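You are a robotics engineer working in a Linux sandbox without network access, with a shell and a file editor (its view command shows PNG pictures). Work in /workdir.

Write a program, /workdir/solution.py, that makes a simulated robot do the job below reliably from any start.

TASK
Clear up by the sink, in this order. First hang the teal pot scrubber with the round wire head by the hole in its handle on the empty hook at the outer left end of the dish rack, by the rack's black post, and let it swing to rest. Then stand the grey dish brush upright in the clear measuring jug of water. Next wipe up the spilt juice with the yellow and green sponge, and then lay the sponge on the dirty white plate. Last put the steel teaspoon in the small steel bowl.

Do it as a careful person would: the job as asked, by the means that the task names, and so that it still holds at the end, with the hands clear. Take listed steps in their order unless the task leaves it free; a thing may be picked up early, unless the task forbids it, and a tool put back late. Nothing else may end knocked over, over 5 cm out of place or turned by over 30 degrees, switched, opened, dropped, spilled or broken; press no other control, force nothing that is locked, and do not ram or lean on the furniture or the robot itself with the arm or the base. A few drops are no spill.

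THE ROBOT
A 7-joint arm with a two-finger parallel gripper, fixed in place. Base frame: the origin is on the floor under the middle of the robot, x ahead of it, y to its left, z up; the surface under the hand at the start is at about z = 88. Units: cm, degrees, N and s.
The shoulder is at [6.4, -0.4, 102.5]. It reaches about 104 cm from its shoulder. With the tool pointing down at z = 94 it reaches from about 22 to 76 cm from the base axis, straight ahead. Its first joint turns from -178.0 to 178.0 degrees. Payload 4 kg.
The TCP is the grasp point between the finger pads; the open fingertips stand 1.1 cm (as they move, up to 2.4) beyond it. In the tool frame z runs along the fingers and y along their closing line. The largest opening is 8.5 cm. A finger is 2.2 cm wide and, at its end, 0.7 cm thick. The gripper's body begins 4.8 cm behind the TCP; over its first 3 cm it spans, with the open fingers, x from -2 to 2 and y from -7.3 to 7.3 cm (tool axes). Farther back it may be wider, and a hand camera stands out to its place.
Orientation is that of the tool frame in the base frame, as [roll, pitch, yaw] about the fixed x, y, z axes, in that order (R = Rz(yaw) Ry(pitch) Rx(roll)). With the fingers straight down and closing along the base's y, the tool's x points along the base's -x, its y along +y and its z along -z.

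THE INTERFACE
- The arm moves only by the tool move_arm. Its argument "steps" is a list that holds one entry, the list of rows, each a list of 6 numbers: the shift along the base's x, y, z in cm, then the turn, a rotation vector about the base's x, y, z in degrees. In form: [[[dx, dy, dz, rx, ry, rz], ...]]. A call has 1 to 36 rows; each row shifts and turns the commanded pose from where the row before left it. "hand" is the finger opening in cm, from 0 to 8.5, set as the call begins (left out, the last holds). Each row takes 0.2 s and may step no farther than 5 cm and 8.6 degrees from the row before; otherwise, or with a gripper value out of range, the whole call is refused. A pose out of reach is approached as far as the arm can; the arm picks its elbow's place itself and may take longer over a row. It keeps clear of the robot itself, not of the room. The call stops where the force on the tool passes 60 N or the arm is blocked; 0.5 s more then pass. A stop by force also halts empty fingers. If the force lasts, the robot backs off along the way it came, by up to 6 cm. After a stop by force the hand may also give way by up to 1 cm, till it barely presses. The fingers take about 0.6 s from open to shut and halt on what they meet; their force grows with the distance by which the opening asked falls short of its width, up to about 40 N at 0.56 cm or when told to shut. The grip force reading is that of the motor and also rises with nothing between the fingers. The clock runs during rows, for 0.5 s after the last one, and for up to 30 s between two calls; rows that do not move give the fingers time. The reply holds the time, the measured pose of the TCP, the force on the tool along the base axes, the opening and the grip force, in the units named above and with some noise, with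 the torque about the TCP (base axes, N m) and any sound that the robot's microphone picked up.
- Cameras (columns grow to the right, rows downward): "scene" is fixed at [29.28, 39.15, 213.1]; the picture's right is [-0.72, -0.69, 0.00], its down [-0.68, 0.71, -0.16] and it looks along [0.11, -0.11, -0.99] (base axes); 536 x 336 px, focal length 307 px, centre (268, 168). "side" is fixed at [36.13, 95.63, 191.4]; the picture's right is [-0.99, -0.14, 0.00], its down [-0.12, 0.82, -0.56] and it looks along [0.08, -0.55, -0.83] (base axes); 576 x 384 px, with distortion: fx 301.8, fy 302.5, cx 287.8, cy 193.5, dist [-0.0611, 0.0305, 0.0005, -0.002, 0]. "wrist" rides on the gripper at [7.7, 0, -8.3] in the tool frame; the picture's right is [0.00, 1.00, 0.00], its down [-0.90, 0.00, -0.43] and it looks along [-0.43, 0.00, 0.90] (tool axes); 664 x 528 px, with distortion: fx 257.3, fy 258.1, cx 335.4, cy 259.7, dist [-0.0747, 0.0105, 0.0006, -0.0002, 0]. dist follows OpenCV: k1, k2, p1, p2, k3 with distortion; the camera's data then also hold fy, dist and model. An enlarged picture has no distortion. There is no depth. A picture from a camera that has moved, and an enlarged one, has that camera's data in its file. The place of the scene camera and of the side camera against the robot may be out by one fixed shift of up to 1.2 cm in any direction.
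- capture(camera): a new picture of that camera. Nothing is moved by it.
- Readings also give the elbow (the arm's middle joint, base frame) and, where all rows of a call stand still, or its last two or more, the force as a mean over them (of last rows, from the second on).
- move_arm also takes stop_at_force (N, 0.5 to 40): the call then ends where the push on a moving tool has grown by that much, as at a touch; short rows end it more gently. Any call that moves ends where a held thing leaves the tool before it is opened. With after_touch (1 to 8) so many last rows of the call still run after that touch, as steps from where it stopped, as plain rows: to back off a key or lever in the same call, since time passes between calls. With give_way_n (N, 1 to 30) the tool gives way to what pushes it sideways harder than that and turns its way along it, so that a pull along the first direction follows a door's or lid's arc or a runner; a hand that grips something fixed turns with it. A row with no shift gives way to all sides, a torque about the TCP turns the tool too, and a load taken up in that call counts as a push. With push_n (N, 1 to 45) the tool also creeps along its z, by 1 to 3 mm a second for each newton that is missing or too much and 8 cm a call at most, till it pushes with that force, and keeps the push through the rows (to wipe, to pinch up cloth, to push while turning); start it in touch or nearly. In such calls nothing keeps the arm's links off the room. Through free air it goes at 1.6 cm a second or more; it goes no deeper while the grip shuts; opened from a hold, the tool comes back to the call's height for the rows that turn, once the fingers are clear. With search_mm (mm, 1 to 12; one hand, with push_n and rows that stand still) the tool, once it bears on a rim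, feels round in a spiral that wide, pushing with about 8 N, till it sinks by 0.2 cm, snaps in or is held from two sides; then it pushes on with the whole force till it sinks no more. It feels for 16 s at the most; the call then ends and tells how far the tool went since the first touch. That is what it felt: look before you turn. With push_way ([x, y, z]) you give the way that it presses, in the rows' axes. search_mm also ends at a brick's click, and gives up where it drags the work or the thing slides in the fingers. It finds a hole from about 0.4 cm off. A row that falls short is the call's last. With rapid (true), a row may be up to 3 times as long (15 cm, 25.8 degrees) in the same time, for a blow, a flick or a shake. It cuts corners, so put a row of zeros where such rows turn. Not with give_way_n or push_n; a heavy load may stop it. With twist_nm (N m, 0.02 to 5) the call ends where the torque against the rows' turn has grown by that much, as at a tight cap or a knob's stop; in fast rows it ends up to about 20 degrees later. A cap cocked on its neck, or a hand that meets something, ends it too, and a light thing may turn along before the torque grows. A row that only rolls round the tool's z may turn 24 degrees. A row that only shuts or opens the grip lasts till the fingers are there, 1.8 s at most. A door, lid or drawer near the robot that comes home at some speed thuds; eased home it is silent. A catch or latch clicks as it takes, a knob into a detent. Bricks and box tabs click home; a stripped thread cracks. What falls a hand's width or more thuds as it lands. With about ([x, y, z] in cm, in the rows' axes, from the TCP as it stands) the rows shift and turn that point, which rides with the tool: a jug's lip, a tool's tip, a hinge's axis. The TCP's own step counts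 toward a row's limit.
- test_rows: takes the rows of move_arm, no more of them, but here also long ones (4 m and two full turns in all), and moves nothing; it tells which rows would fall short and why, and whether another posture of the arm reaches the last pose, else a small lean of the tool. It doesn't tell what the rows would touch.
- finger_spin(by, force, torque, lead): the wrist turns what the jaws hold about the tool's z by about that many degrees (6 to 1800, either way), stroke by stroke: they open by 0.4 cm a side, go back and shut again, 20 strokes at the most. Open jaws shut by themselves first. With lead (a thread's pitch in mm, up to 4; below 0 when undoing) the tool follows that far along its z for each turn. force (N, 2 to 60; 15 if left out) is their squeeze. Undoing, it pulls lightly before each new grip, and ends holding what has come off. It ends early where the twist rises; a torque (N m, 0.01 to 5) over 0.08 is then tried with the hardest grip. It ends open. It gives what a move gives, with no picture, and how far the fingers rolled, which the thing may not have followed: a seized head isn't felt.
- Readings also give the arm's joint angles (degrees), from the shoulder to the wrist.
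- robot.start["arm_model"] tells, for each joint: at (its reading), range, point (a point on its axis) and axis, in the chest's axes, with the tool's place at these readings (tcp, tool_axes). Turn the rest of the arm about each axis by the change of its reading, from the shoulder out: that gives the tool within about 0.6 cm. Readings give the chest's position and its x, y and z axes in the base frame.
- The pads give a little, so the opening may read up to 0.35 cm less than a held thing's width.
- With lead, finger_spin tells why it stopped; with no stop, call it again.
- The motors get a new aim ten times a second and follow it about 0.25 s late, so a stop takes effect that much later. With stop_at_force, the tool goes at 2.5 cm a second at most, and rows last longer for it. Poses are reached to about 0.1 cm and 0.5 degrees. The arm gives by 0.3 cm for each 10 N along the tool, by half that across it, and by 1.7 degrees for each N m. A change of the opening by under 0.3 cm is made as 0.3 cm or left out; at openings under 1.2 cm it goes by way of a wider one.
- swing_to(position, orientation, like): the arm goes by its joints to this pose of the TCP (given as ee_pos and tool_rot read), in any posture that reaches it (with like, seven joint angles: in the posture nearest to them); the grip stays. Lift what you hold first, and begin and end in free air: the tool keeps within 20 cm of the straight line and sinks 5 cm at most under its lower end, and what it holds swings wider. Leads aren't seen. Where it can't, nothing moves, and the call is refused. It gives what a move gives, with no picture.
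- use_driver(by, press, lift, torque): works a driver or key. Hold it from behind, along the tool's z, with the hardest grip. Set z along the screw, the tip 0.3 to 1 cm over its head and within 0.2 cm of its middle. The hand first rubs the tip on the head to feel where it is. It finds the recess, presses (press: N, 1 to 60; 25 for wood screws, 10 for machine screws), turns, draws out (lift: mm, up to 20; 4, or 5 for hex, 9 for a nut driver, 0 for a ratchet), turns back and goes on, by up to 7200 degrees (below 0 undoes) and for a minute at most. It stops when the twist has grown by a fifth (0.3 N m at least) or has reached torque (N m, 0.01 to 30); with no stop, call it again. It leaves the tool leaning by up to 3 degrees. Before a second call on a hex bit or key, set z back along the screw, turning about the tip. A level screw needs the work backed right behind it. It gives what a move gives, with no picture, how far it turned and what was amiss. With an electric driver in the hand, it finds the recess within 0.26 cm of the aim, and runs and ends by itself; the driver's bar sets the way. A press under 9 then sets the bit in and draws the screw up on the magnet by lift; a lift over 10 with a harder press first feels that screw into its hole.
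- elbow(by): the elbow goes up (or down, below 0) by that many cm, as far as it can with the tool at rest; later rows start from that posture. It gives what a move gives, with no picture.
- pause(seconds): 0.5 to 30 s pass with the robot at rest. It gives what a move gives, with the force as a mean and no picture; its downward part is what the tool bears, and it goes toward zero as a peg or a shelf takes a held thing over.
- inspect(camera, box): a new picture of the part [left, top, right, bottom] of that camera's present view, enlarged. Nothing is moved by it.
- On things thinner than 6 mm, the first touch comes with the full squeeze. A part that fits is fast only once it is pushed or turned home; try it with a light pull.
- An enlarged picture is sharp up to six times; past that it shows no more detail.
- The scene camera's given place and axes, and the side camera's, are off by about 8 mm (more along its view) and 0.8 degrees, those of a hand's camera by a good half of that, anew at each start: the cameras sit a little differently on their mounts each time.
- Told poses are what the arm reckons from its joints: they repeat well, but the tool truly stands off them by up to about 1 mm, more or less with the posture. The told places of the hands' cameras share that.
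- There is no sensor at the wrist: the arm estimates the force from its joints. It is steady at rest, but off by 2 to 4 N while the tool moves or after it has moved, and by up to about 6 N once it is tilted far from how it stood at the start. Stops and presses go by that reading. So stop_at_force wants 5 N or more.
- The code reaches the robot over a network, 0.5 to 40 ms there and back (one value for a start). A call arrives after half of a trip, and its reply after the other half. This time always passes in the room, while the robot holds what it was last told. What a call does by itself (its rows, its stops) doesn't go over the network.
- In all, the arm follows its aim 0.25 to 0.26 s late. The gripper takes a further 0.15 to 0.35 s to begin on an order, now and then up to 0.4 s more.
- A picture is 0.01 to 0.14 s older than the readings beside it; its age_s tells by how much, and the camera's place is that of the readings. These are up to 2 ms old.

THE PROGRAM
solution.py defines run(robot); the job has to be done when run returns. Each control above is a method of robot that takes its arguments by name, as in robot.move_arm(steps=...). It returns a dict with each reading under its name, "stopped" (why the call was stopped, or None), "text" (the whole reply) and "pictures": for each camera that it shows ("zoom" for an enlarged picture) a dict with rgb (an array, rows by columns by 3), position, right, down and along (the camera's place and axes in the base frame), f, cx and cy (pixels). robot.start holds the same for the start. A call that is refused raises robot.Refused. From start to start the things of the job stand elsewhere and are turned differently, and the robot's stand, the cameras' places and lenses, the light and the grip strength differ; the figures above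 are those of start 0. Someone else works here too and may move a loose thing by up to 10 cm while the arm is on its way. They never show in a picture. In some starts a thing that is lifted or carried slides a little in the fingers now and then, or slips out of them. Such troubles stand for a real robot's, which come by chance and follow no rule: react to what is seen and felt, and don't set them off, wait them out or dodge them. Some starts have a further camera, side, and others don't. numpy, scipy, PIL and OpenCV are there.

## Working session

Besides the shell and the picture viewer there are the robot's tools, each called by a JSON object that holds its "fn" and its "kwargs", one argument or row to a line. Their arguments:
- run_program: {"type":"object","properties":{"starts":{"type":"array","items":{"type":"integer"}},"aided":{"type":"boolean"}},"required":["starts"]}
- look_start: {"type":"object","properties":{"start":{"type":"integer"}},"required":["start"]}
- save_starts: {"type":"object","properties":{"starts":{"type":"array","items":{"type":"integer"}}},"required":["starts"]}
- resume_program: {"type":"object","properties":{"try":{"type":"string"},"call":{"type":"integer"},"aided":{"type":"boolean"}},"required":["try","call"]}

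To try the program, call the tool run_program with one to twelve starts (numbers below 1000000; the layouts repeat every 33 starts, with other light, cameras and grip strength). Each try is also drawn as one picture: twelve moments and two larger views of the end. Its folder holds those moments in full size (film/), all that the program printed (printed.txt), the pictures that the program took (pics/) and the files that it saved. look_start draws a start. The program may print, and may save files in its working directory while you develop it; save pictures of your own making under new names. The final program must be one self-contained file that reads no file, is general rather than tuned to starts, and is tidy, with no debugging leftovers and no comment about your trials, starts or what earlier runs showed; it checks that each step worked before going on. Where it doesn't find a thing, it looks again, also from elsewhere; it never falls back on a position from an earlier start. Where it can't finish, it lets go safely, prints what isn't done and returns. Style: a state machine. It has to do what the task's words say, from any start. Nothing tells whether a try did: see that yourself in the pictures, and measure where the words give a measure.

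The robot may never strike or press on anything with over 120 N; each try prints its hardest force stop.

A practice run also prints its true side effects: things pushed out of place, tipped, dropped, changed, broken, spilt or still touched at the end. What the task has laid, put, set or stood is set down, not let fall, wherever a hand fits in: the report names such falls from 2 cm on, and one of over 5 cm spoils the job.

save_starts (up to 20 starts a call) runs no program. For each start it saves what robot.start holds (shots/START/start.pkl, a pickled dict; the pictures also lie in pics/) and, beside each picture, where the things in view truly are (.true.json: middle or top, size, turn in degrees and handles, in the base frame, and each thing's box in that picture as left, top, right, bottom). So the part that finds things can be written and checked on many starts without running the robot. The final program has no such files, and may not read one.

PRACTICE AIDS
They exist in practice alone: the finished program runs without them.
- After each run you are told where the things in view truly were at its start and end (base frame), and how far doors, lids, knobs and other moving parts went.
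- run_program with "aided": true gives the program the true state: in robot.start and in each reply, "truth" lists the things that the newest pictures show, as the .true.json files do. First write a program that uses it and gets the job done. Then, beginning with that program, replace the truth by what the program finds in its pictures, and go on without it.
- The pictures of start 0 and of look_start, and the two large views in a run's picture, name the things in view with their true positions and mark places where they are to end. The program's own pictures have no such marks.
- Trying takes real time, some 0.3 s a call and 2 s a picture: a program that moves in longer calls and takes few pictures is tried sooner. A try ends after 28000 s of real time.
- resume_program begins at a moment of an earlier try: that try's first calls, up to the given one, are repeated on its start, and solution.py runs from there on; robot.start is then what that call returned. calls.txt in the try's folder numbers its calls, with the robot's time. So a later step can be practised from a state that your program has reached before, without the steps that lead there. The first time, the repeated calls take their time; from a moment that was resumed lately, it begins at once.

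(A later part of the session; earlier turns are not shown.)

View /workdir/view/a.png

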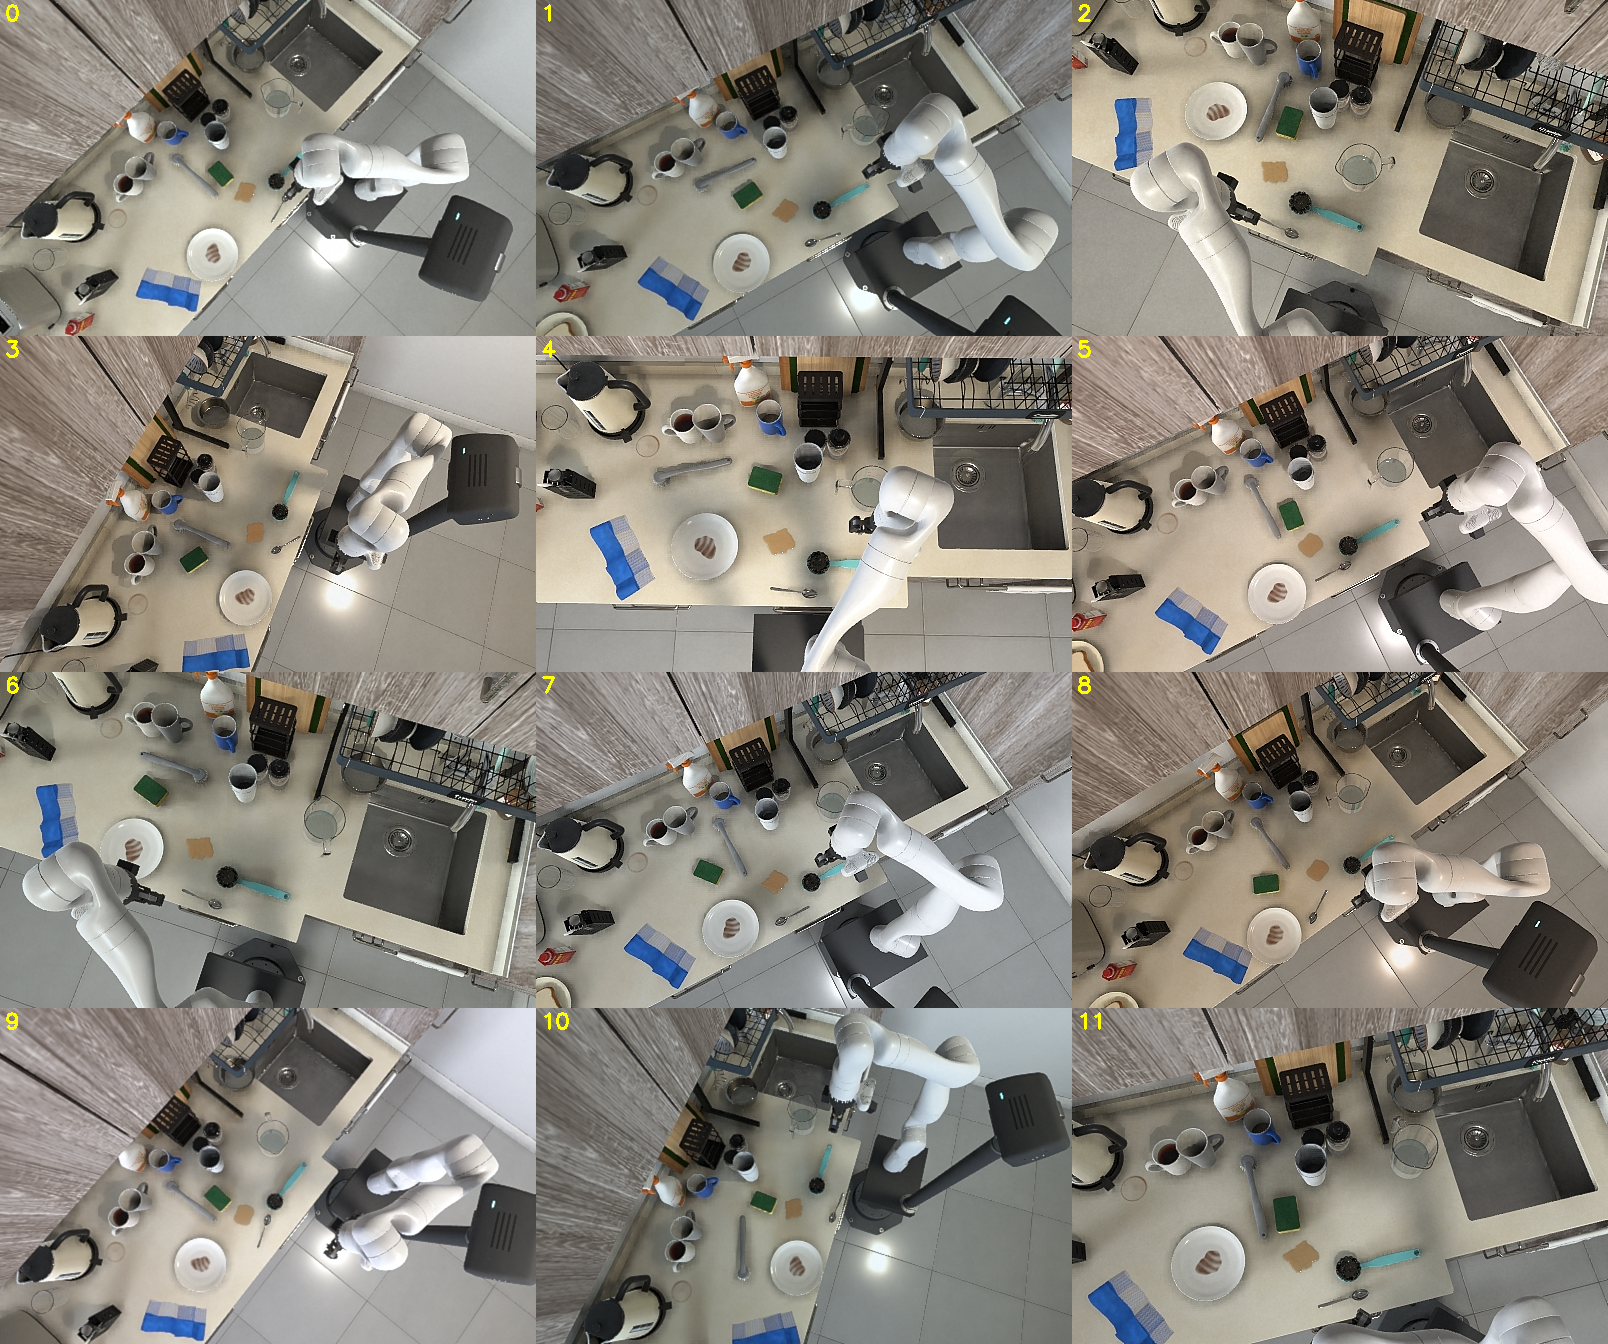

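View /workdir/view/b.png

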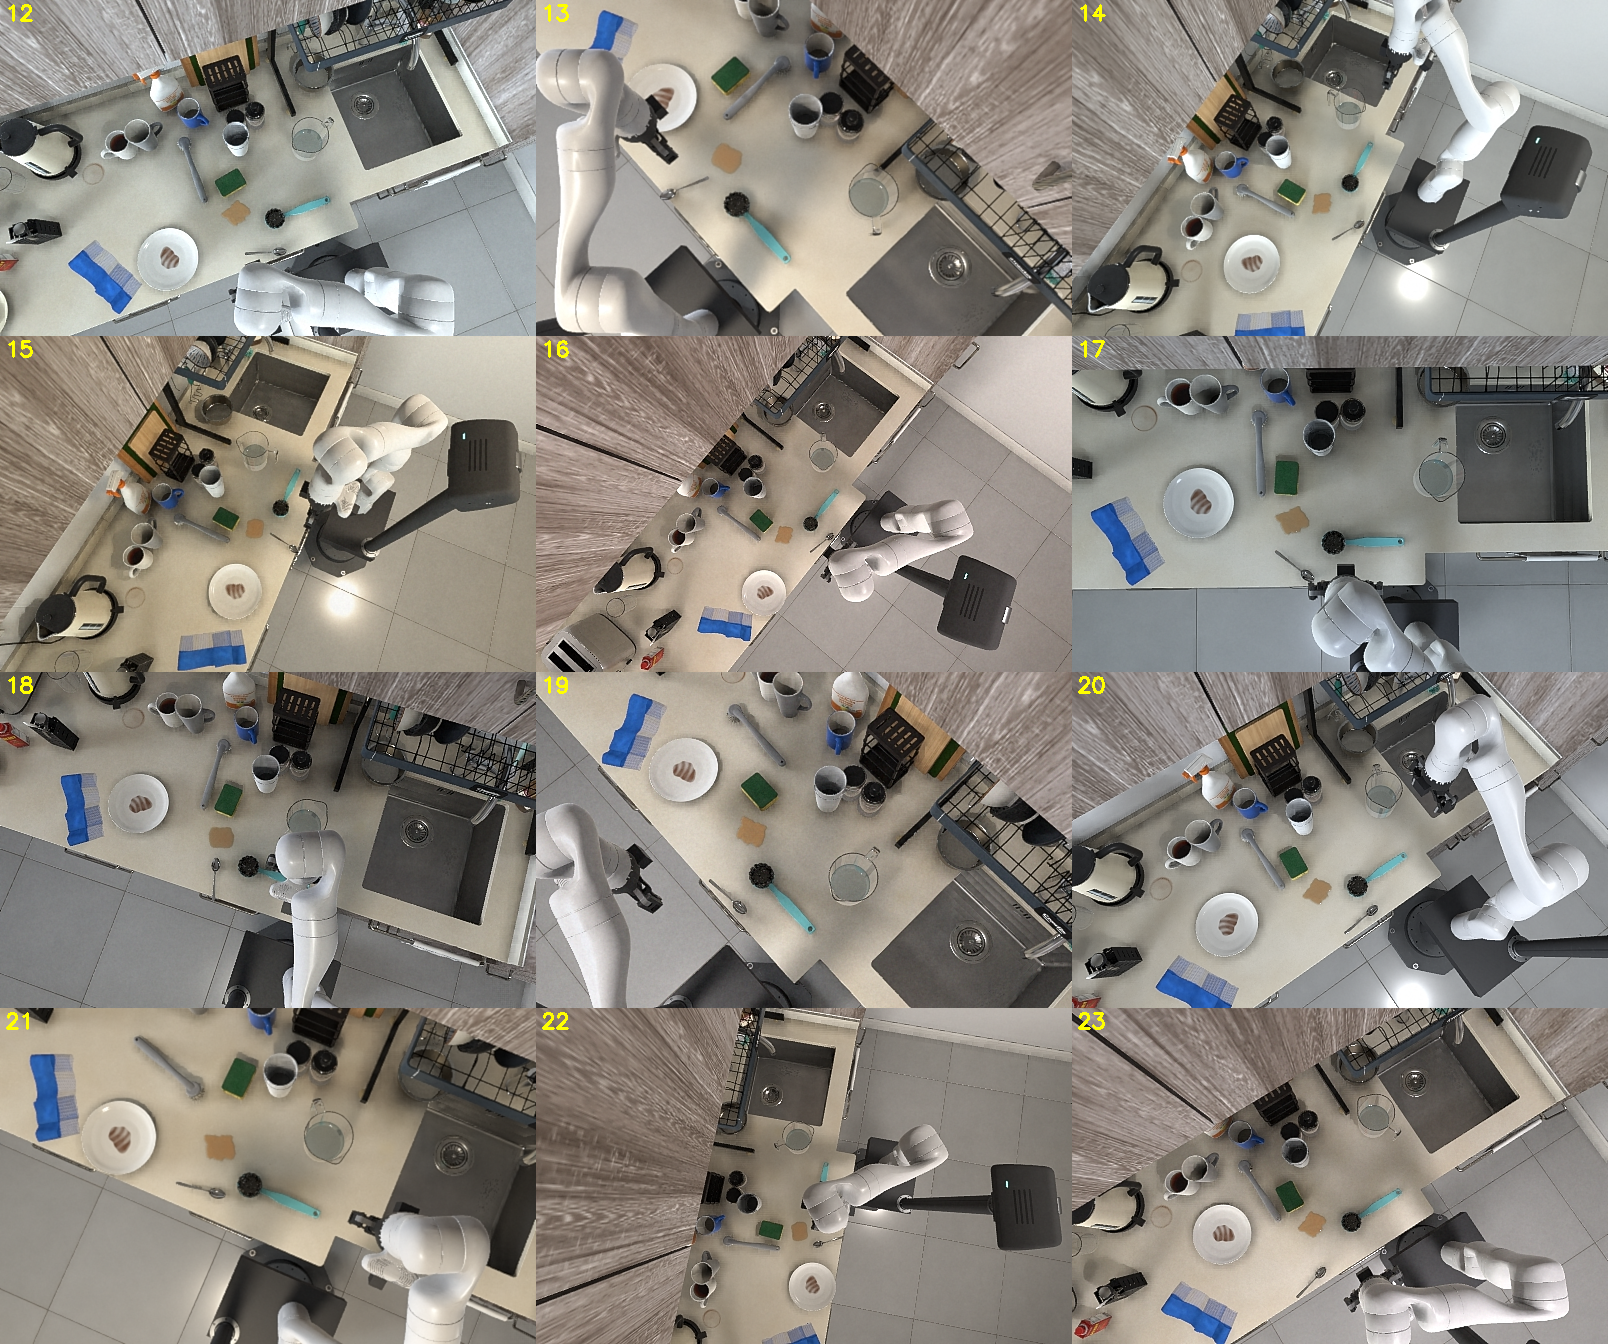

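View /workdir/view/c.png

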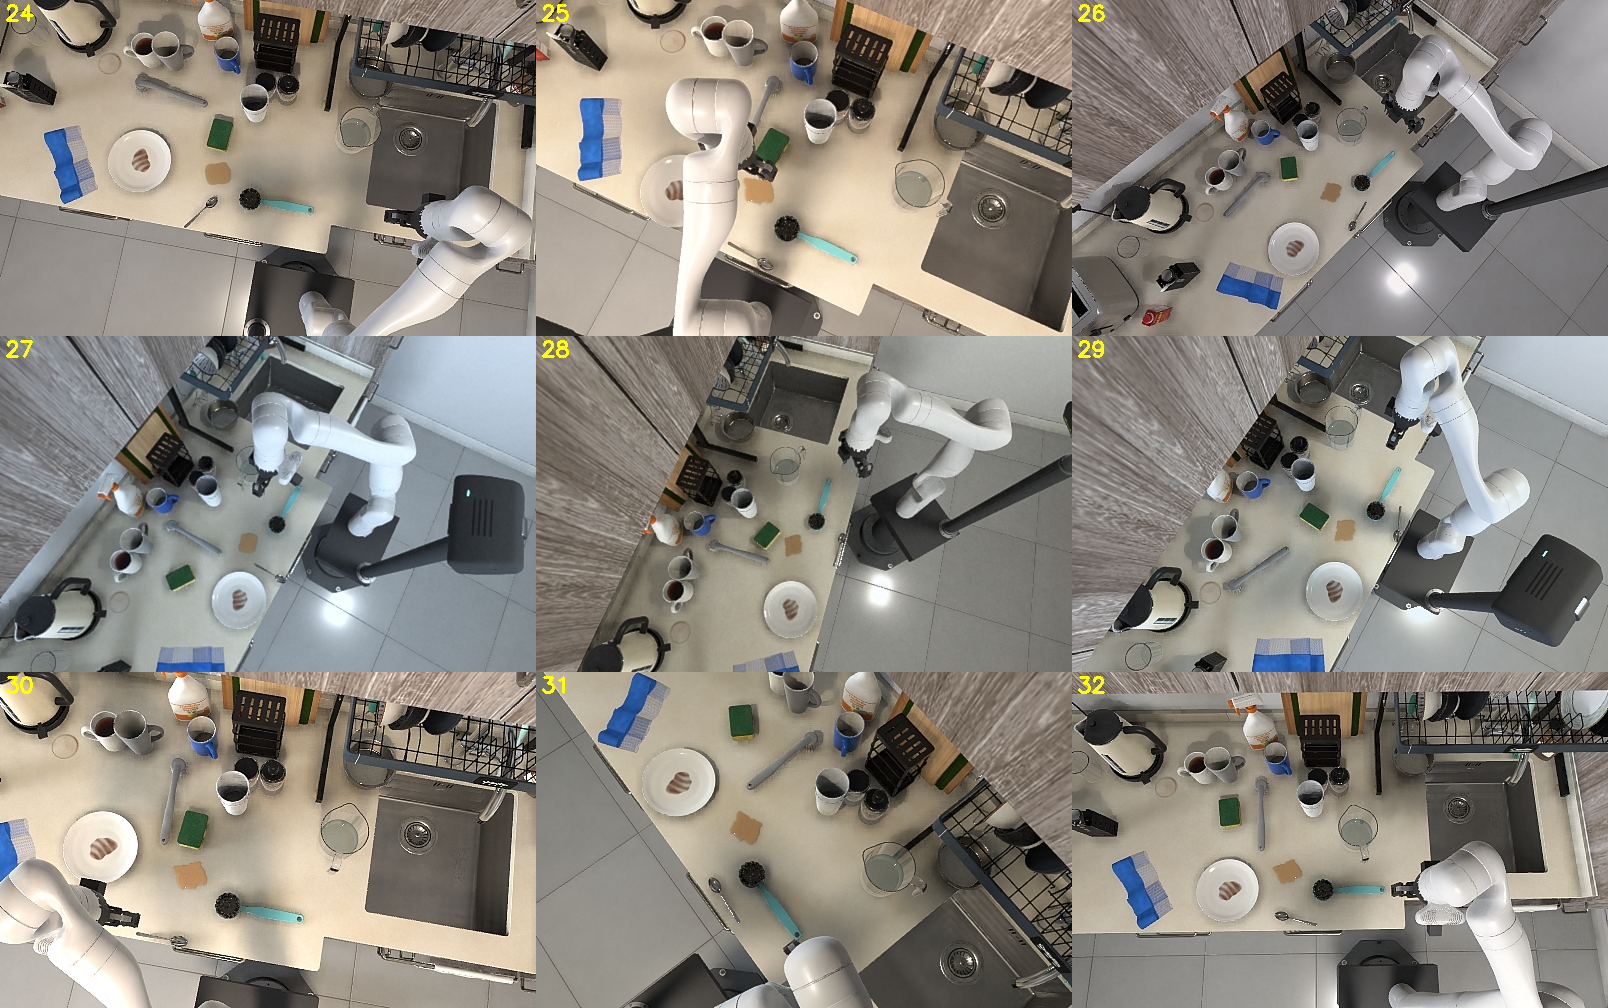

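```bash
cd /workdir; cat > dev/room.py <<'E'
import json,pickle,glob,numpy as np
def things(s):
    th={}
    for f in glob.glob(f'/workdir/shots/{s}/pics/*.true.json'):
        for t in json.load(open(f))['things']: th[t['name']]=t
    return th
def frame(s):
    th=things(s)
    if 'can opener hook' in th:
        h=th['can opener hook']; a=np.radians(h['yaw']+90); p=np.array(h['top'][:2]); q=np.array([86,8.])
    else:
        h=th['steel bowl']; a=np.radians(h['yaw']+90); p=np.array(h['centre'][:2]); q=np.array([81.5,-5])
    R=np.array([[np.cos(a),-np.sin(a)],[np.sin(a),np.cos(a)]])
    return R,p-R@q,np.degrees(a)   # base = R room + t
if __name__=='__main__':
  allth={}
  for s in range(33):
    R,t,a=frame(s); th=things(s)
    print(s,'robot in room',np.round(-R.T@t,1),(a+180)%360-180)
    for n,v in th.items():
        c=v.get('centre',v.get('top'))
        p=R.T@(np.array(c[:2])-t)
        allth.setdefault(n,[]).append((s,round(p[0],1),round(p[1],1),c[2],None if 'yaw' not in v else round((v['yaw']-a+180)%360-180),v.get('size')))
  for n,l in allth.items():
    u=set((x[1],x[2]) for x in l)
    A=np.array([x[1:3] for x in l])
    print(n,l[0][5],'z',l[0][3],len(l))
    if A.std(0).max()>0.3: print('    ',' '.join(f'{x[0]}:({x[1]},{x[2]},{x[4]})' for x in l))
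    else: print('    ',l[0][1:5])
E
python3 dev/room.py
```

```text
0 robot in room [0. 0.] 0.0
1 robot in room [0. 0.] 0.0
2 robot in room [-5.  0.] 0.0
3 robot in room [0. 5.] 0.0
4 robot in room [ 5. 25.] 0.0
5 robot in room [-5.  0.] 0.0
6 robot in room [-5.  5.] 0.0
7 robot in room [ 0. 10.] 0.0
8 robot in room [0. 0.] 0.0
9 robot in room [  0. -10.] 0.0
10 robot in room [0. 0.] 0.0
11 robot in room [-0.1  0. ] -45.0
12 robot in room [0. 5.] 0.0
13 robot in room [ 0. 10.] 0.0
14 robot in room [ 0. 10.] 0.0
15 robot in room [0. 5.] 0.0
16 robot in room [0. 0.] 0.0
17 robot in room [0. 0.] 0.0
18 robot in room [0. 0.] 0.0
19 robot in room [0. 0.] 0.0
20 robot in room [ 5. -5.] -90.0
21 robot in room [0. 0.] 0.0
22 robot in room [0. 0.] 0.0
23 robot in room [0. 0.] 0.0
24 robot in room [0. 0.] 0.0
25 robot in room [ 5. 25.] 0.0
26 robot in room [ 5. -5.] -90.0
27 robot in room [0. 5.] 0.0
28 robot in room [-5.  0.] -45.0
29 robot in room [ 5. 25.] 0.0
30 robot in room [ 0. 10.] 0.0
31 robot in room [-5.  0.] 0.0
32 robot in room [-5.  0.] 0.0
pot scrubber [6.8, 3.1, 23.7] z 89.4 33
     (np.float64(36.5), np.float64(17.9), 89.4, 0)
can opener hook [0.6, 2.2] z 116.7 32
     (np.float64(86.0), np.float64(8.0), 116.7, -90)
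dish brush [25.0, 5.0, 3.9] z 90.0 33
     0:(62.5,47.2,1) 1:(65.8,51.4,89) 2:(62.5,47.2,1) 3:(62.5,47.2,1) 4:(64.6,65.7,107) 5:(62.5,47.2,1) 6:(66.2,55.3,-94) 7:(62.5,47.2,1) 8:(62.5,47.2,1) 9:(62.5,47.2,1) 10:(56.5,58.6,114) 11:(62.5,47.2,1) 12:(62.5,47.2,1) 13:(62.5,47.2,1) 14:(62.5,47.2,1) 15:(62.5,47.2,1) 16:(62.5,47.2,1) 17:(62.5,47.2,1) 18:(62.5,47.2,1) 19:(63.5,59.1,88) 20:(62.5,47.2,1) 21:(57.4,59.5,-109) 22:(62.5,47.2,1) 23:(62.5,47.2,1) 24:(66.1,58.3,83) 25:(62.5,47.2,1) 26:(66.5,63.7,-87) 27:(62.5,47.2,1) 28:(62.5,47.2,1) 29:(62.5,65.5,66) 30:(62.5,47.2,1) 31:(62.5,47.2,1) 32:(62.5,47.2,1)
sponge None z 89.6 33
     0:(55.0,39.5,None) 1:(54.3,47.6,None) 2:(59.0,39.5,None) 3:(60.4,57.5,None) 4:(61.5,42.8,None) 5:(55.0,39.5,None) 6:(55.7,59.1,None) 7:(57.0,58.3,None) 8:(49.4,57.0,None) 9:(55.0,39.5,None) 10:(55.0,39.5,None) 11:(55.0,39.5,None) 12:(53.2,36.5,None) 13:(59.3,54.7,None) 14:(55.0,39.5,None) 15:(55.0,39.5,None) 16:(55.0,39.5,None) 17:(55.0,39.5,None) 18:(55.0,39.5,None) 19:(52.3,44.9,None) 20:(55.0,39.5,None) 21:(61.9,40.4,None) 22:(55.0,39.5,None) 23:(55.0,39.5,None) 24:(55.0,39.5,None) 25:(55.0,39.5,None) 26:(62.3,43.9,None) 27:(57.9,62.2,None) 28:(53.9,37.6,None) 29:(55.0,39.5,None) 30:(55.0,39.5,None) 31:(60.2,63.7,None) 32:(62.9,57.7,None)
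lunch plate [20.0, 19.7, 2.0] z 89.0 33
     0:(35.2,64.2,-67) 1:(34.1,60.3,87) 2:(54.1,63.2,-86) 3:(36.0,62.5,10) 4:(41.1,60.1,-163) 5:(33.0,55.2,84) 6:(35.9,57.9,171) 7:(35.1,59.2,105) 8:(32.0,64.6,89) 9:(43.8,63.2,14) 10:(34.4,59.3,-80) 11:(46.8,62.7,92) 12:(36.1,63.9,-12) 13:(40.9,63.2,-12) 14:(54.8,68.9,1) 15:(39.3,63.2,-13) 16:(33.4,63.5,-154) 17:(48.2,64.5,-3) 18:(45.0,67.3,-92) 19:(40.9,65.1,-109) 20:(50.1,67.8,-88) 21:(34.5,63.7,-160) 22:(33.4,59.5,-90) 23:(56.4,65.5,-161) 24:(42.4,63.0,-9) 25:(33.6,57.7,-103) 26:(36.8,64.1,-123) 27:(34.8,57.9,86) 28:(36.5,61.2,89) 29:(35.5,58.7,98) 30:(46.0,63.0,-82) 31:(36.0,59.3,162) 32:(37.0,57.0,-90)
teaspoon [14.0, 2.9, 1.4] z 88.7 33
     0:(28.4,32.8,-78) 1:(27.3,31.0,79) 2:(27.5,30.0,-93) 3:(29.2,37.6,53) 4:(28.3,33.5,-97) 5:(31.0,35.0,-90) 6:(28.0,32.0,-96) 7:(29.1,37.7,90) 8:(31.3,45.6,119) 9:(32.8,38.2,-70) 10:(26.1,32.2,83) 11:(29.1,29.6,-88) 12:(27.1,33.1,-107) 13:(29.3,39.6,161) 14:(29.2,42.9,-125) 15:(29.7,38.6,169) 16:(27.1,29.8,-103) 17:(30.0,37.6,-128) 18:(29.3,35.4,15) 19:(26.2,28.8,-85) 20:(27.1,31.4,-85) 21:(30.4,38.2,-82) 22:(29.8,39.9,26) 23:(26.6,48.6,-77) 24:(29.8,40.9,-38) 25:(26.2,32.4,-95) 26:(28.1,37.1,105) 27:(29.8,43.9,-180) 28:(25.1,34.5,-91) 29:(26.9,26.1,110) 30:(25.4,41.9,-90) 31:(27.1,25.5,87) 32:(27.3,35.1,75)
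steel bowl [13.5, 13.5, 5.3] z 90.7 33
     (np.float64(81.5), np.float64(-5.0), 90.7, -90)
plastic beaker [8.2, 8.2, 12.5] z 97.7 13
     (np.float64(64.5), np.float64(29.6), 97.7, -90)
measuring jug [17.3, 12.0, 14.5] z 95.2 18
     1:(55.3,-1.2,78) 2:(52.0,11.9,-58) 4:(56.8,13.2,83) 5:(52.4,2.7,95) 7:(58.3,4.5,-92) 10:(51.2,2.1,81) 14:(51.3,0.5,-8) 18:(52.7,14.3,147) 20:(57.7,2.2,-21) 21:(55.7,13.7,39) 22:(51.8,0.4,32) 24:(63.0,-2.7,-30) 26:(55.8,12.9,-84) 27:(55.9,13.6,92) 28:(53.7,8.5,-119) 29:(62.2,5.2,-105) 31:(63.2,4.2,-67) 32:(52.7,15.0,-167)
rice bowl [9.8, 9.8, 4.8] z 128.1 7
     (np.float64(79.6), np.float64(-1.9), 128.1, -66)
salt spoon [2.8, 2.8, 11.1] z 97.6 9
     (np.float64(72.1), np.float64(20.7), 97.6, -115)
salt jar lid [6.8, 6.8, 2.4] z 98.3 8
     (np.float64(72.1), np.float64(20.7), 98.3, -90)
sugar jar lid [6.8, 6.8, 2.0] z 98.1 7
     (np.float64(71.7), np.float64(27.7), 98.1, -90)
patterned bowl [10.5, 10.5, 5.1] z 127.3 7
     (np.float64(79.6), np.float64(-5.9), 127.3, 94)
salt jar [6.6, 6.6, 10.5] z 93.2 2
     (np.float64(72.1), np.float64(20.7), 93.2, -90)
jug [7.2, 7.2] z 88.4 1
     (np.float64(56.3), np.float64(2.8), 88.4, -21)
marbled dish [11.6, 11.6, 1.2] z 128.6 3
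     (np.float64(80.3), np.float64(-11.9), 128.6, 96)
sugar jar [6.6, 6.6, 10.5] z 93.2 1
     (np.float64(71.7), np.float64(27.7), 93.2, -90)
```

```bash
cd /workdir; cat > dev/lib0.py <<'E'
import numpy as np, cv2, pickle
from scipy.spatial.transform import Rotation as Rot

def rot_of(r): return Rot.from_euler('xyz', r['tool_rot'], degrees=True).as_matrix()
def axes(z, y):
    z=np.array(z,float); z/=np.linalg.norm(z); y=np.array(y,float); y=y-z*(y@z); y/=np.linalg.norm(y)
    return np.column_stack([np.cross(y,z),y,z])
class Arm:
    def __init__(s, robot):
        s.r=robot; s.last=robot.start
    @property
    def p(s): return np.array(s.last['ee_pos'])
    @property
    def R(s): return rot_of(s.last)
    def go(s,p=None,R=None,step=4.0,turn=7.0,**kw):
        p=s.p if p is None else np.array(p,float); R=s.R if R is None else R
        d=p-s.p; w=Rot.from_matrix(R@s.R.T).as_rotvec(degrees=True)
        n=max(1,int(np.ceil(max(np.linalg.norm(d)/step,np.linalg.norm(w)/turn))))
        rows=[list(map(float,np.r_[d,w]/n))]*n
        while rows:
            s.last=s.r.move_arm(steps=[rows[:36]],**kw); rows=rows[36:]
            if s.last['stopped']: print('STOP',s.last['stopped']); break
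        print('go',np.round(p,1),'->',s.last['ee_pos'],s.last['tool_rot'],s.last['joint angles'],s.last['ft_force'],list(s.last.get('pictures',{})))
        return s.last
E
cat > solution.py <<'E'
import sys; sys.path.insert(0,'/workdir/dev')
E
cat dev/lib0.py > solution.py; cat >> solution.py <<'E'
def run(robot):
    a=Arm(robot)
    print(robot.start.keys())
    r=robot.inspect(camera='side',box=[170,30,290,150]); print(r.keys(), r['text'], {k:(v if k!='rgb' else v.shape) for k,v in r['pictures']['zoom'].items()})
    a.go([45,20,128],axes([0.6,0,-0.8],[0,1,0])); print(a.last['text'])
    r=robot.capture(camera='wrist'); print(r['text'])
    a.go([55,20,125],axes([1,-0.3,-0.6],[0,1,0]))
    robot.capture(camera='wrist')
    a.go([60,25,122],axes([1,-0.5,-0.35],[0.5,1,0]))
    robot.capture(camera='wrist')
    robot.inspect(camera='wrist',box=[200,60,460,280])
    a.go([62,8,122],axes([1,0,-0.35],[0,1,0]))
    robot.capture(camera='wrist')
    robot.inspect(camera='wrist',box=[200,60,460,280])
    robot.capture(camera='side')
E
```

```text
(no output)
```

{"fn": "run_program", "kwargs": {
  "starts": [0],
  "aided": true
}}

```text
start 0: the program ran to its end; ended at 6 s after 12 calls; force stops 0; side effects: sponge was laid on the spill, not wiped over it; picture: runs/003_start0/film.png
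truly, at the start (base frame, cm): pot scrubber middle [36.5, 17.9, 89.4], turned 0.0 degrees; can opener hook top [86.0, 8.0, 116.7], turned -90.0 degrees; dish brush middle [62.5, 47.2, 90.0], turned 1.0 degrees; sponge middle [55.0, 39.5, 89.6]; lunch plate middle [35.2, 64.2, 89.0], turned -67.0 degrees; teaspoon middle [28.4, 32.8, 88.7], turned -78.0 degrees; steel bowl middle [81.5, -5.0, 90.7], turned -90.0 degrees; plastic beaker middle [64.5, 29.6, 97.7], turned -90.0 degrees
truly, at the end (base frame, cm): pot scrubber middle [36.5, 17.9, 89.4], turned 0.0 degrees; can opener hook top [86.0, 8.0, 116.7], turned -90.0 degrees; dish brush middle [62.5, 47.2, 90.0], turned 1.0 degrees; sponge middle [55.0, 39.5, 89.6]; lunch plate middle [35.2, 64.2, 89.0], turned -67.0 degrees; teaspoon middle [28.4, 32.8, 88.7], turned -78.0 degrees; steel bowl middle [81.5, -5.0, 90.7], turned -90.0 degrees; rice bowl middle [79.6, -1.9, 128.1], turned -66.0 degrees; patterned bowl middle [79.6, -5.9, 127.3], turned 94.0 degrees; salt spoon middle [72.1, 20.7, 97.6], turned -115.0 degrees; marbled dish middle [80.3, -11.8, 128.6], turned 96.0 degrees; potato masher middle [87.2, -0.6, 111.8], turned -90.0 degrees; measuring jug middle [56.9, 1.7, 95.2], turned -157.0 degrees; salt jar lid middle [72.1, 20.7, 98.3], turned -90.0 degrees; sugar jar lid middle [71.7, 27.7, 98.1], turned -90.0 degrees; plastic beaker middle [64.5, 29.6, 97.7], turned -90.0 degrees
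dict_keys(['stopped', 'text', 'clock', 'ee_pos', 'tool_rot', 'ft_force', 'moment', 'grip_width', 'finger_force', 'joint angles', 'elbow', 'chest position', 'chest axes', 'truth', 'pictures', 'arm_model'])
dict_keys(['stopped', 'text', '3.12 times; it has an f, cx and cy of its own', 'truth', 'pictures']) 3.12 times; it has an f, cx and cy of its own {'position': array([ 36.13,  95.63, 191.4 ]), 'right': array([-0.99  , -0.1408,  0.    ]), 'down': array([-0.1167,  0.8203, -0.5599]), 'along': array([ 0.0789, -0.5544, -0.8285]), 'f': 940.4, 'cx': 471.1, 'cy': 519.3, 'age_s': 0.095, 'rgb': (384, 576, 3)}
go [ 45.  20. 128.] -> [45.04, 20.01, 128.0] [-179.9, 36.5, -180.0] [44.0, -2.1, 0.1, 76.6, 24.9, 78.6, 137.0] [-2.0, -1.9, -0.6] []
clock: 1.7
ee_pos: [45.04, 20.01, 128.0]
tool_rot: [-179.9, 36.5, -180.0]
ft_force: [-2.0, -1.9, -0.6]
moment: [0.32, -0.32, 0.16]
grip_width: 8.53
finger_force: 0.1
joint angles: [44.0, -2.1, 0.1, 76.6, 24.9, 78.6, 137.0]
elbow: [5.3, -1.49, 144.49]
joints allow a turn about the tool's z of: [310.0, -40.0]
chest position: [0.02, 0.01, 102.47]
chest axes: [[1.0, 0.0, 0.0], [0.0, 1.0, 0.0], [0.0, 0.0, 1.0]]
taken
go [ 55.  20. 125.] -> [54.95, 20.01, 125.0] [-165.8, 59.2, -179.9] [46.9, 6.7, -3.3, 90.4, 60.9, 66.1, 103.9] [-2.5, -3.0, -1.0] []
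go [ 60.  25. 122.] -> [59.96, 24.94, 122.02] [179.5, 72.8, 152.5] [58.5, 24.2, 6.6, 83.7, 73.8, 74.3, 75.7] [-1.5, -3.2, -0.9] []
go [ 62.   8. 122.] -> [62.05, 8.05, 122.02] [-179.5, 70.9, -179.4] [34.6, -1.9, 17.6, 114.9, 101.6, 16.4, 73.0] [-2.3, -3.9, 0.1] []
```

```bash
cd /workdir; ls -R runs/003_start0; cat runs/003_start0/calls.txt
```

```text
runs/003_start0:
calls.txt
film
film.png
pics
printed.txt
solution.py

runs/003_start0/film:
00_0s.png
01_0s.png
02_0s.png
03_6s.png
04_6s.png
05_6s.png
06_6s.png
07_6s.png
08_6s.png
09_6s.png
10_6s.png
11_6s.png

runs/003_start0/pics:
000_scene.json
000_scene.png
000_side.json
000_side.png
000_wrist.json
000_wrist.png
001_zoom.json
001_zoom.png
003_wrist.json
003_wrist.png
005_wrist.json
005_wrist.png
007_wrist.json
007_wrist.png
008_zoom.json
008_zoom.png
011_wrist.json
011_wrist.png
012_zoom.json
012_zoom.png
013_side.json
013_side.png
1 0.0 s inspect
2 1.7 s move_arm
3 1.7 s capture
4 3.2 s move_arm
5 3.2 s capture
6 4.5 s move_arm
7 4.5 s capture
8 4.5 s inspect
9 6.2 s move_arm
10 6.2 s capture
11 6.2 s inspect
12 6.2 s capture
```

View /workdir/runs/003_start0/film.png

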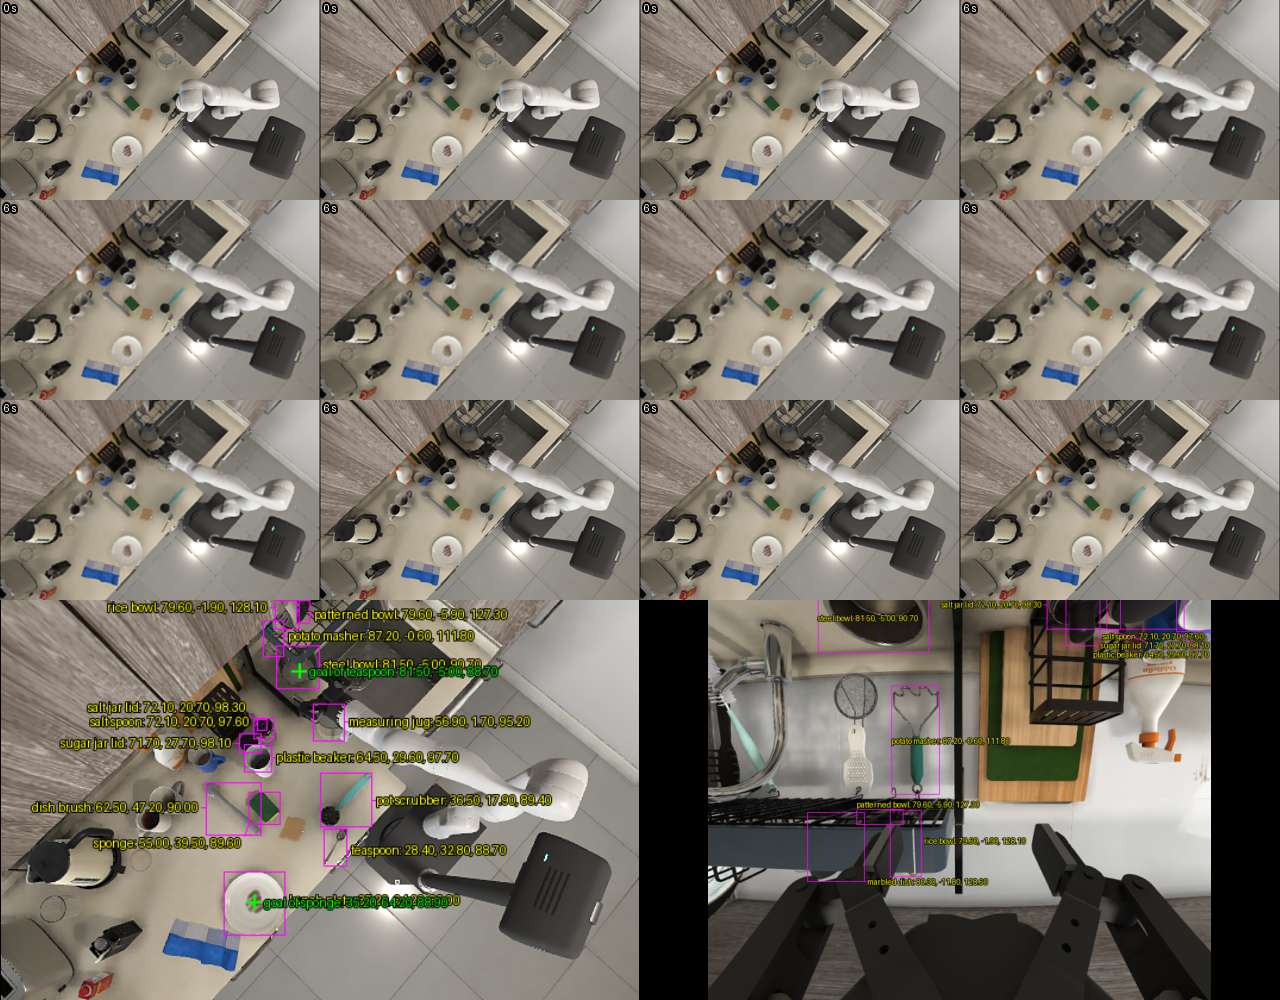

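```bash
cd /workdir; cat > dev/show.py <<'E'
import sys,cv2,numpy as np
# usage: show.py out ncol rot scale files...
out,n,rot,sc=sys.argv[1],int(sys.argv[2]),int(sys.argv[3]),float(sys.argv[4])
ims=[]
for f in sys.argv[5:]:
    im=cv2.imread(f); im=np.ascontiguousarray(np.rot90(im,rot))
    if sc!=1: im=cv2.resize(im,None,fx=sc,fy=sc,interpolation=cv2.INTER_CUBIC if sc>1 else cv2.INTER_AREA)
    p=f.split('/'); cv2.putText(im,(p[1] if len(p)>2 else '')+' '+p[-1][:-4],(5,16),0,0.5,(0,255,255),1); ims.append(im)
H=max(i.shape[0] for i in ims); W=max(i.shape[1] for i in ims)
ims=[cv2.copyMakeBorder(i,0,H-i.shape[0],0,W-i.shape[1],0) for i in ims]
while len(ims)%n: ims.append(ims[0]*0)
cv2.imwrite(out,np.vstack([np.hstack(ims[i:i+n]) for i in range(0,len(ims),n)]))
E
P=runs/003_start0/pics; python3 dev/show.py view/a.png 3 2 1 $P/003_wrist.png $P/005_wrist.png $P/007_wrist.png $P/008_zoom.png $P/011_wrist.png $P/012_zoom.png
```

```text
(no output)
```

View /workdir/view/a.png

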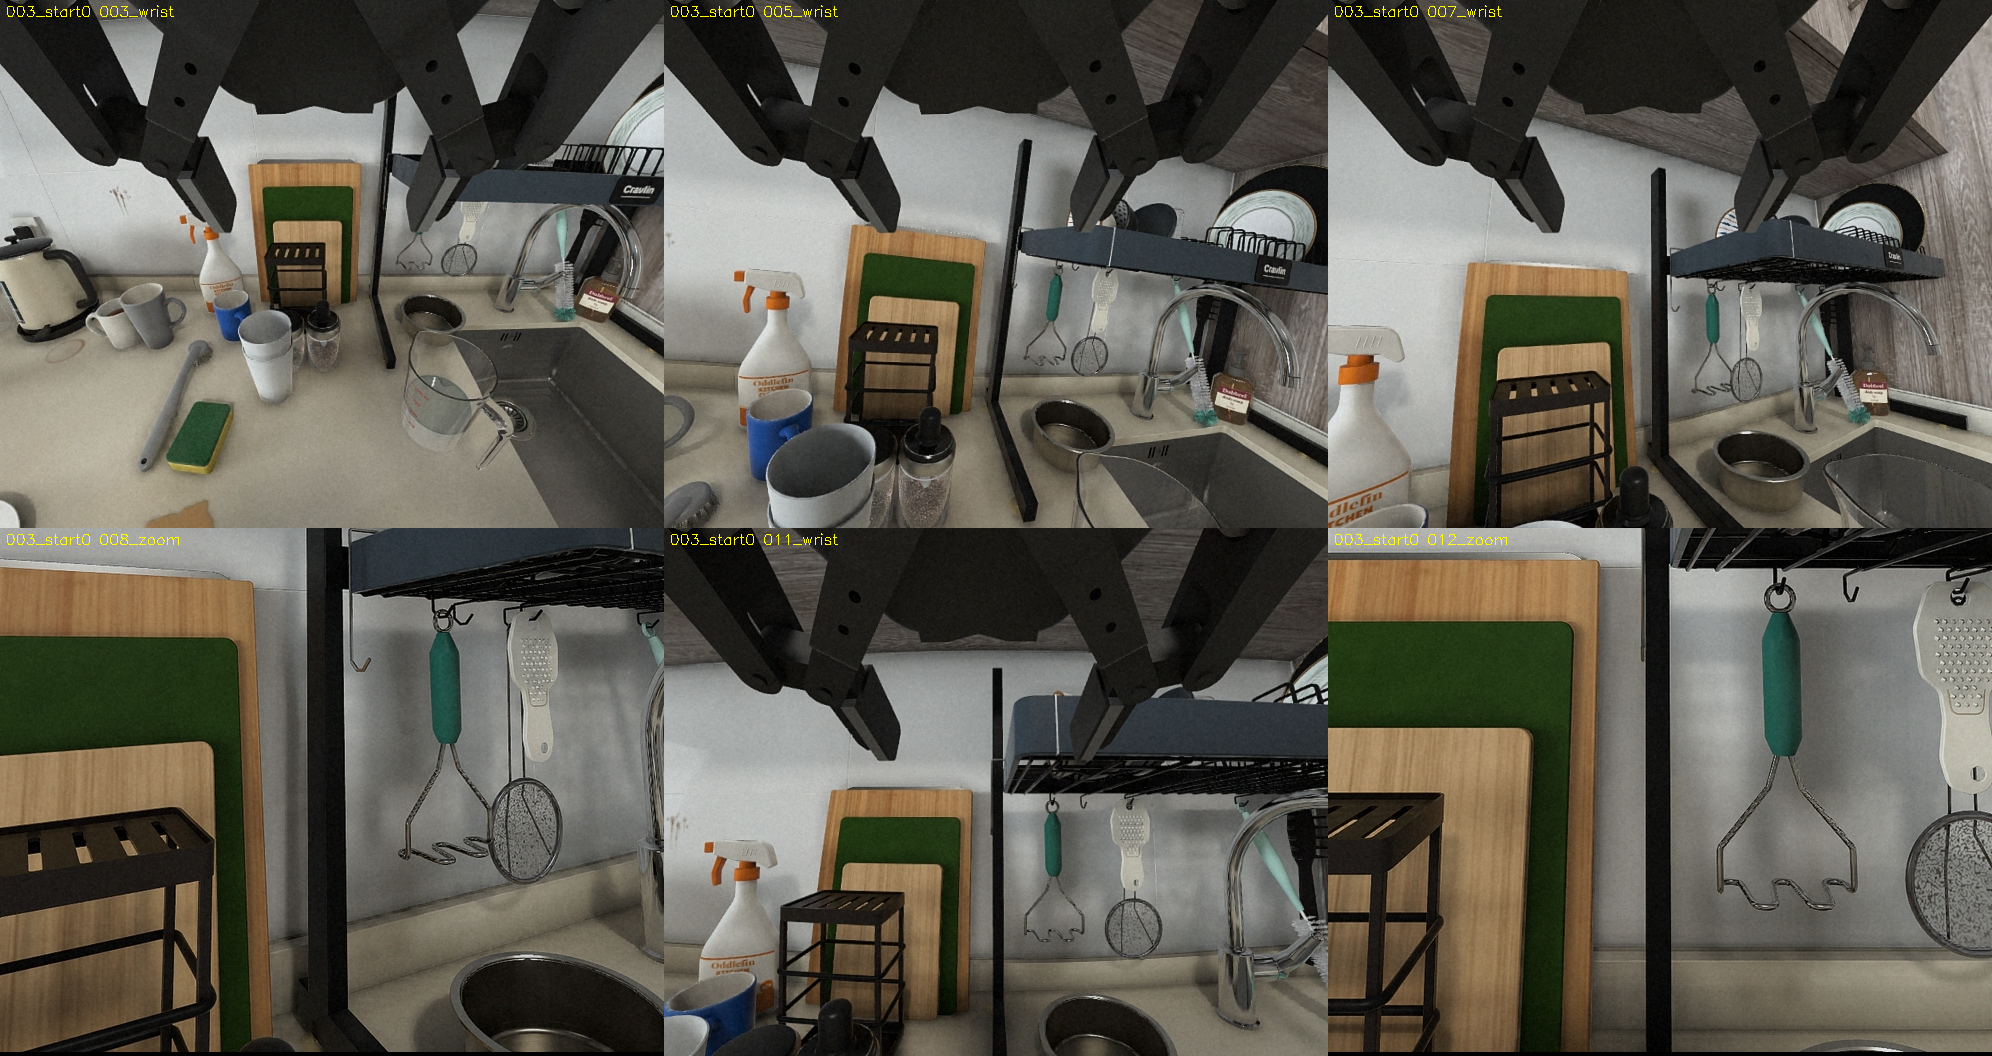

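View /workdir/runs/003_start0/pics/001_zoom.png

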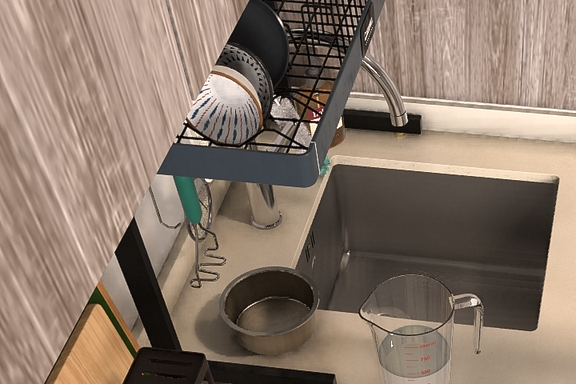

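```bash
cd /workdir; cat dev/lib0.py > solution.py; cat >> solution.py <<'E'
CAM=np.array([7.7,0,-8.3]); 
def cam_pose(cpos, target, right):
    """tool pose with camera at cpos looking at target"""
    al=np.array(target,float)-cpos; al/=np.linalg.norm(al)
    r=np.array(right,float); r=r-al*(r@al); r/=np.linalg.norm(r); d=np.cross(al,r)
    Ct=np.column_stack([[0,1,0],[-0.9028,0,-0.4301],[-0.4301,0,0.9028]])
    R=np.column_stack([r,d,al])@Ct.T
    return np.array(cpos)-R@CAM,R
def proj(p,X):
    d=np.array(X)-p['position']; z=d@p['along']
    return np.array([p['cx']+p['f']*(d@p['right'])/z,p['cy']+p['f']*(d@p['down'])/z])
def zoom(robot,X,h):
    p=robot.capture(camera='wrist')['pictures']['wrist']; u,v=proj(p,X)
    robot.inspect(camera='wrist',box=[int(max(0,u-h*1.25)),int(max(0,v-h)),int(min(664,u+h*1.25)),int(min(528,v+h))])
def run(robot):
    a=Arm(robot)
    D=axes([0,0,-1],[0,1,0])
    a.go([42,10,100],D); zoom(robot,[36.5,7.5,89],45)
    a.go([42,20,100],D); zoom(robot,[36.5,20,89],120)
    a.go([42,25,104],D)
    a.go([42,38,98],axes([0,-0.5,-1],[1,0,0])); 
    zoom(robot,[36.5,20,89],100)
    a.go([48,20,108],D)
    a.go([48,18,96],axes([-0.5,0,-1],[0,1,0])); zoom(robot,[36.5,18,89],150)
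    a.go([50,30,122],axes([0.5,0,-1],[0,1,0]))
    a.go([65,25,124],axes([1,-0.5,-0.3],[0.5,1,0]))
    a.go([76,18,124],axes([1,-0.8,-0.3],[0.8,1,0])); zoom(robot,[86,8,118],50)
    a.go([80,20,124],axes([0.6,-1,-0.3],[1,0.6,0])); zoom(robot,[86,8,118],50)
    a.go([76,14,123],axes([1,-0.3,-0.2],[0.3,1,0])); zoom(robot,[86,8,118],50)
    robot.capture(camera='side')
E
```

```text
(no output)
```

{"fn": "run_program", "kwargs": {
  "starts": [0]
}}

```text
start 0: the program ran to its end; ended at 24 s after 26 calls; force stops 0; side effects: sponge was laid on the spill, not wiped over it; picture: runs/004_start0/film.png
truly, at the start (base frame, cm): pot scrubber middle [36.5, 17.9, 89.4], turned 0.0 degrees; can opener hook top [86.0, 8.0, 116.7], turned -90.0 degrees; dish brush middle [62.5, 47.2, 90.0], turned 1.0 degrees; sponge middle [55.0, 39.5, 89.6]; lunch plate middle [35.2, 64.2, 89.0], turned -67.0 degrees; teaspoon middle [28.4, 32.8, 88.7], turned -78.0 degrees; steel bowl middle [81.5, -5.0, 90.7], turned -90.0 degrees; plastic beaker middle [64.5, 29.6, 97.7], turned -90.0 degrees
truly, at the end (base frame, cm): pot scrubber middle [36.5, 17.9, 89.4], turned 0.0 degrees; can opener hook top [86.0, 8.0, 116.7], turned -90.0 degrees; dish brush middle [62.5, 47.2, 90.0], turned 1.0 degrees; sponge middle [55.0, 39.5, 89.6]; lunch plate middle [35.2, 64.2, 89.0], turned -67.0 degrees; teaspoon middle [28.4, 32.8, 88.7], turned -78.0 degrees; steel bowl middle [81.5, -5.0, 90.7], turned -90.0 degrees; rice bowl middle [79.6, -1.9, 128.1], turned -66.0 degrees; potato masher middle [87.2, -0.6, 111.8], turned -90.0 degrees; patterned bowl middle [79.6, -5.9, 127.3], turned 94.0 degrees; salt spoon middle [72.1, 20.7, 97.6], turned -115.0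 degrees; salt jar lid middle [72.1, 20.7, 98.3], turned -90.0 degrees; marbled dish middle [80.3, -11.8, 128.6], turned 96.0 degrees; sugar jar lid middle [71.7, 27.7, 98.1], turned -90.0 degrees; bamboo chopping board middle [96.1, 25.2, 106.1], turned -90.0 degrees; plastic chopping board middle [94.5, 24.6, 103.6], turned -90.0 degrees
truly, parts that move: cutlery drawer slides from 0 (shut) to 420 (open) mm: 0 at the start, 0 to 0 on the way, 0 at the end
go [ 42.  10. 100.] -> [42.01, 9.96, 100.01] [179.9, -0.1, -180.0] [24.5, 11.7, 11.3, 102.3, -2.6, 66.3, 167.6] [0.0, 1.0, -0.3] []
go [ 42.  20. 100.] -> [42.0, 20.07, 99.98] [-179.9, 0.0, -180.0] [35.8, 16.7, 9.0, 95.6, -2.7, 68.0, 153.8] [1.4, -0.2, -1.4] []
go [ 42.  25. 104.] -> [41.91, 24.96, 103.99] [-179.9, 0.0, -180.0] [39.8, 18.2, 7.2, 85.7, -2.2, 76.3, 147.5] [2.4, 0.7, -0.8] []
go [42. 38. 98.] -> [42.08, 37.93, 97.98] [179.6, 26.7, 89.7] [65.4, 50.5, 28.0, 49.2, -2.0, 102.8, 46.5] [2.7, -2.1, -0.8] []
go [ 48.  20. 108.] -> [48.02, 20.05, 108.11] [180.0, -0.1, -179.4] [30.1, 21.2, 7.4, 73.7, -2.7, 85.4, 157.6] [0.3, 1.6, -0.4] []
go [48. 18. 96.] -> [47.94, 17.95, 95.99] [179.8, -26.6, 180.0] [20.6, 42.9, 6.1, 65.1, -11.2, 98.0, 165.8] [2.2, 1.6, 0.3] []
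go [ 50.  30. 122.] -> [50.11, 30.02, 121.91] [-179.9, 26.6, 179.9] [51.6, 16.4, 10.6, 61.3, 14.7, 82.6, 138.6] [-0.2, -1.5, -1.4] []
go [ 65.  25. 124.] -> [64.96, 25.05, 124.01] [179.8, 75.0, 153.2] [67.3, 29.2, 29.1, 76.9, 65.3, 62.9, 83.3] [-3.4, -3.2, -1.6] []
go [ 76.  18. 124.] -> [76.01, 17.89, 123.93] [-179.6, 76.6, 141.5] [50.3, 43.1, 29.1, 53.9, 57.3, 66.1, 92.7] [-1.9, -3.3, -0.7] []
go [ 80.  20. 124.] -> [78.13, 19.19, 124.13] [179.0, 76.2, 129.2] [39.6, 64.7, 28.2, 4.1, 48.8, 92.6, 111.5] [-1.5, -2.4, 0.7] []
go [ 76.  14. 123.] -> [76.11, 13.89, 122.96] [179.9, 79.4, 162.9] [56.5, 28.8, 43.0, 88.3, 83.5, 27.7, 69.0] [-4.0, -3.6, -0.8] []
```

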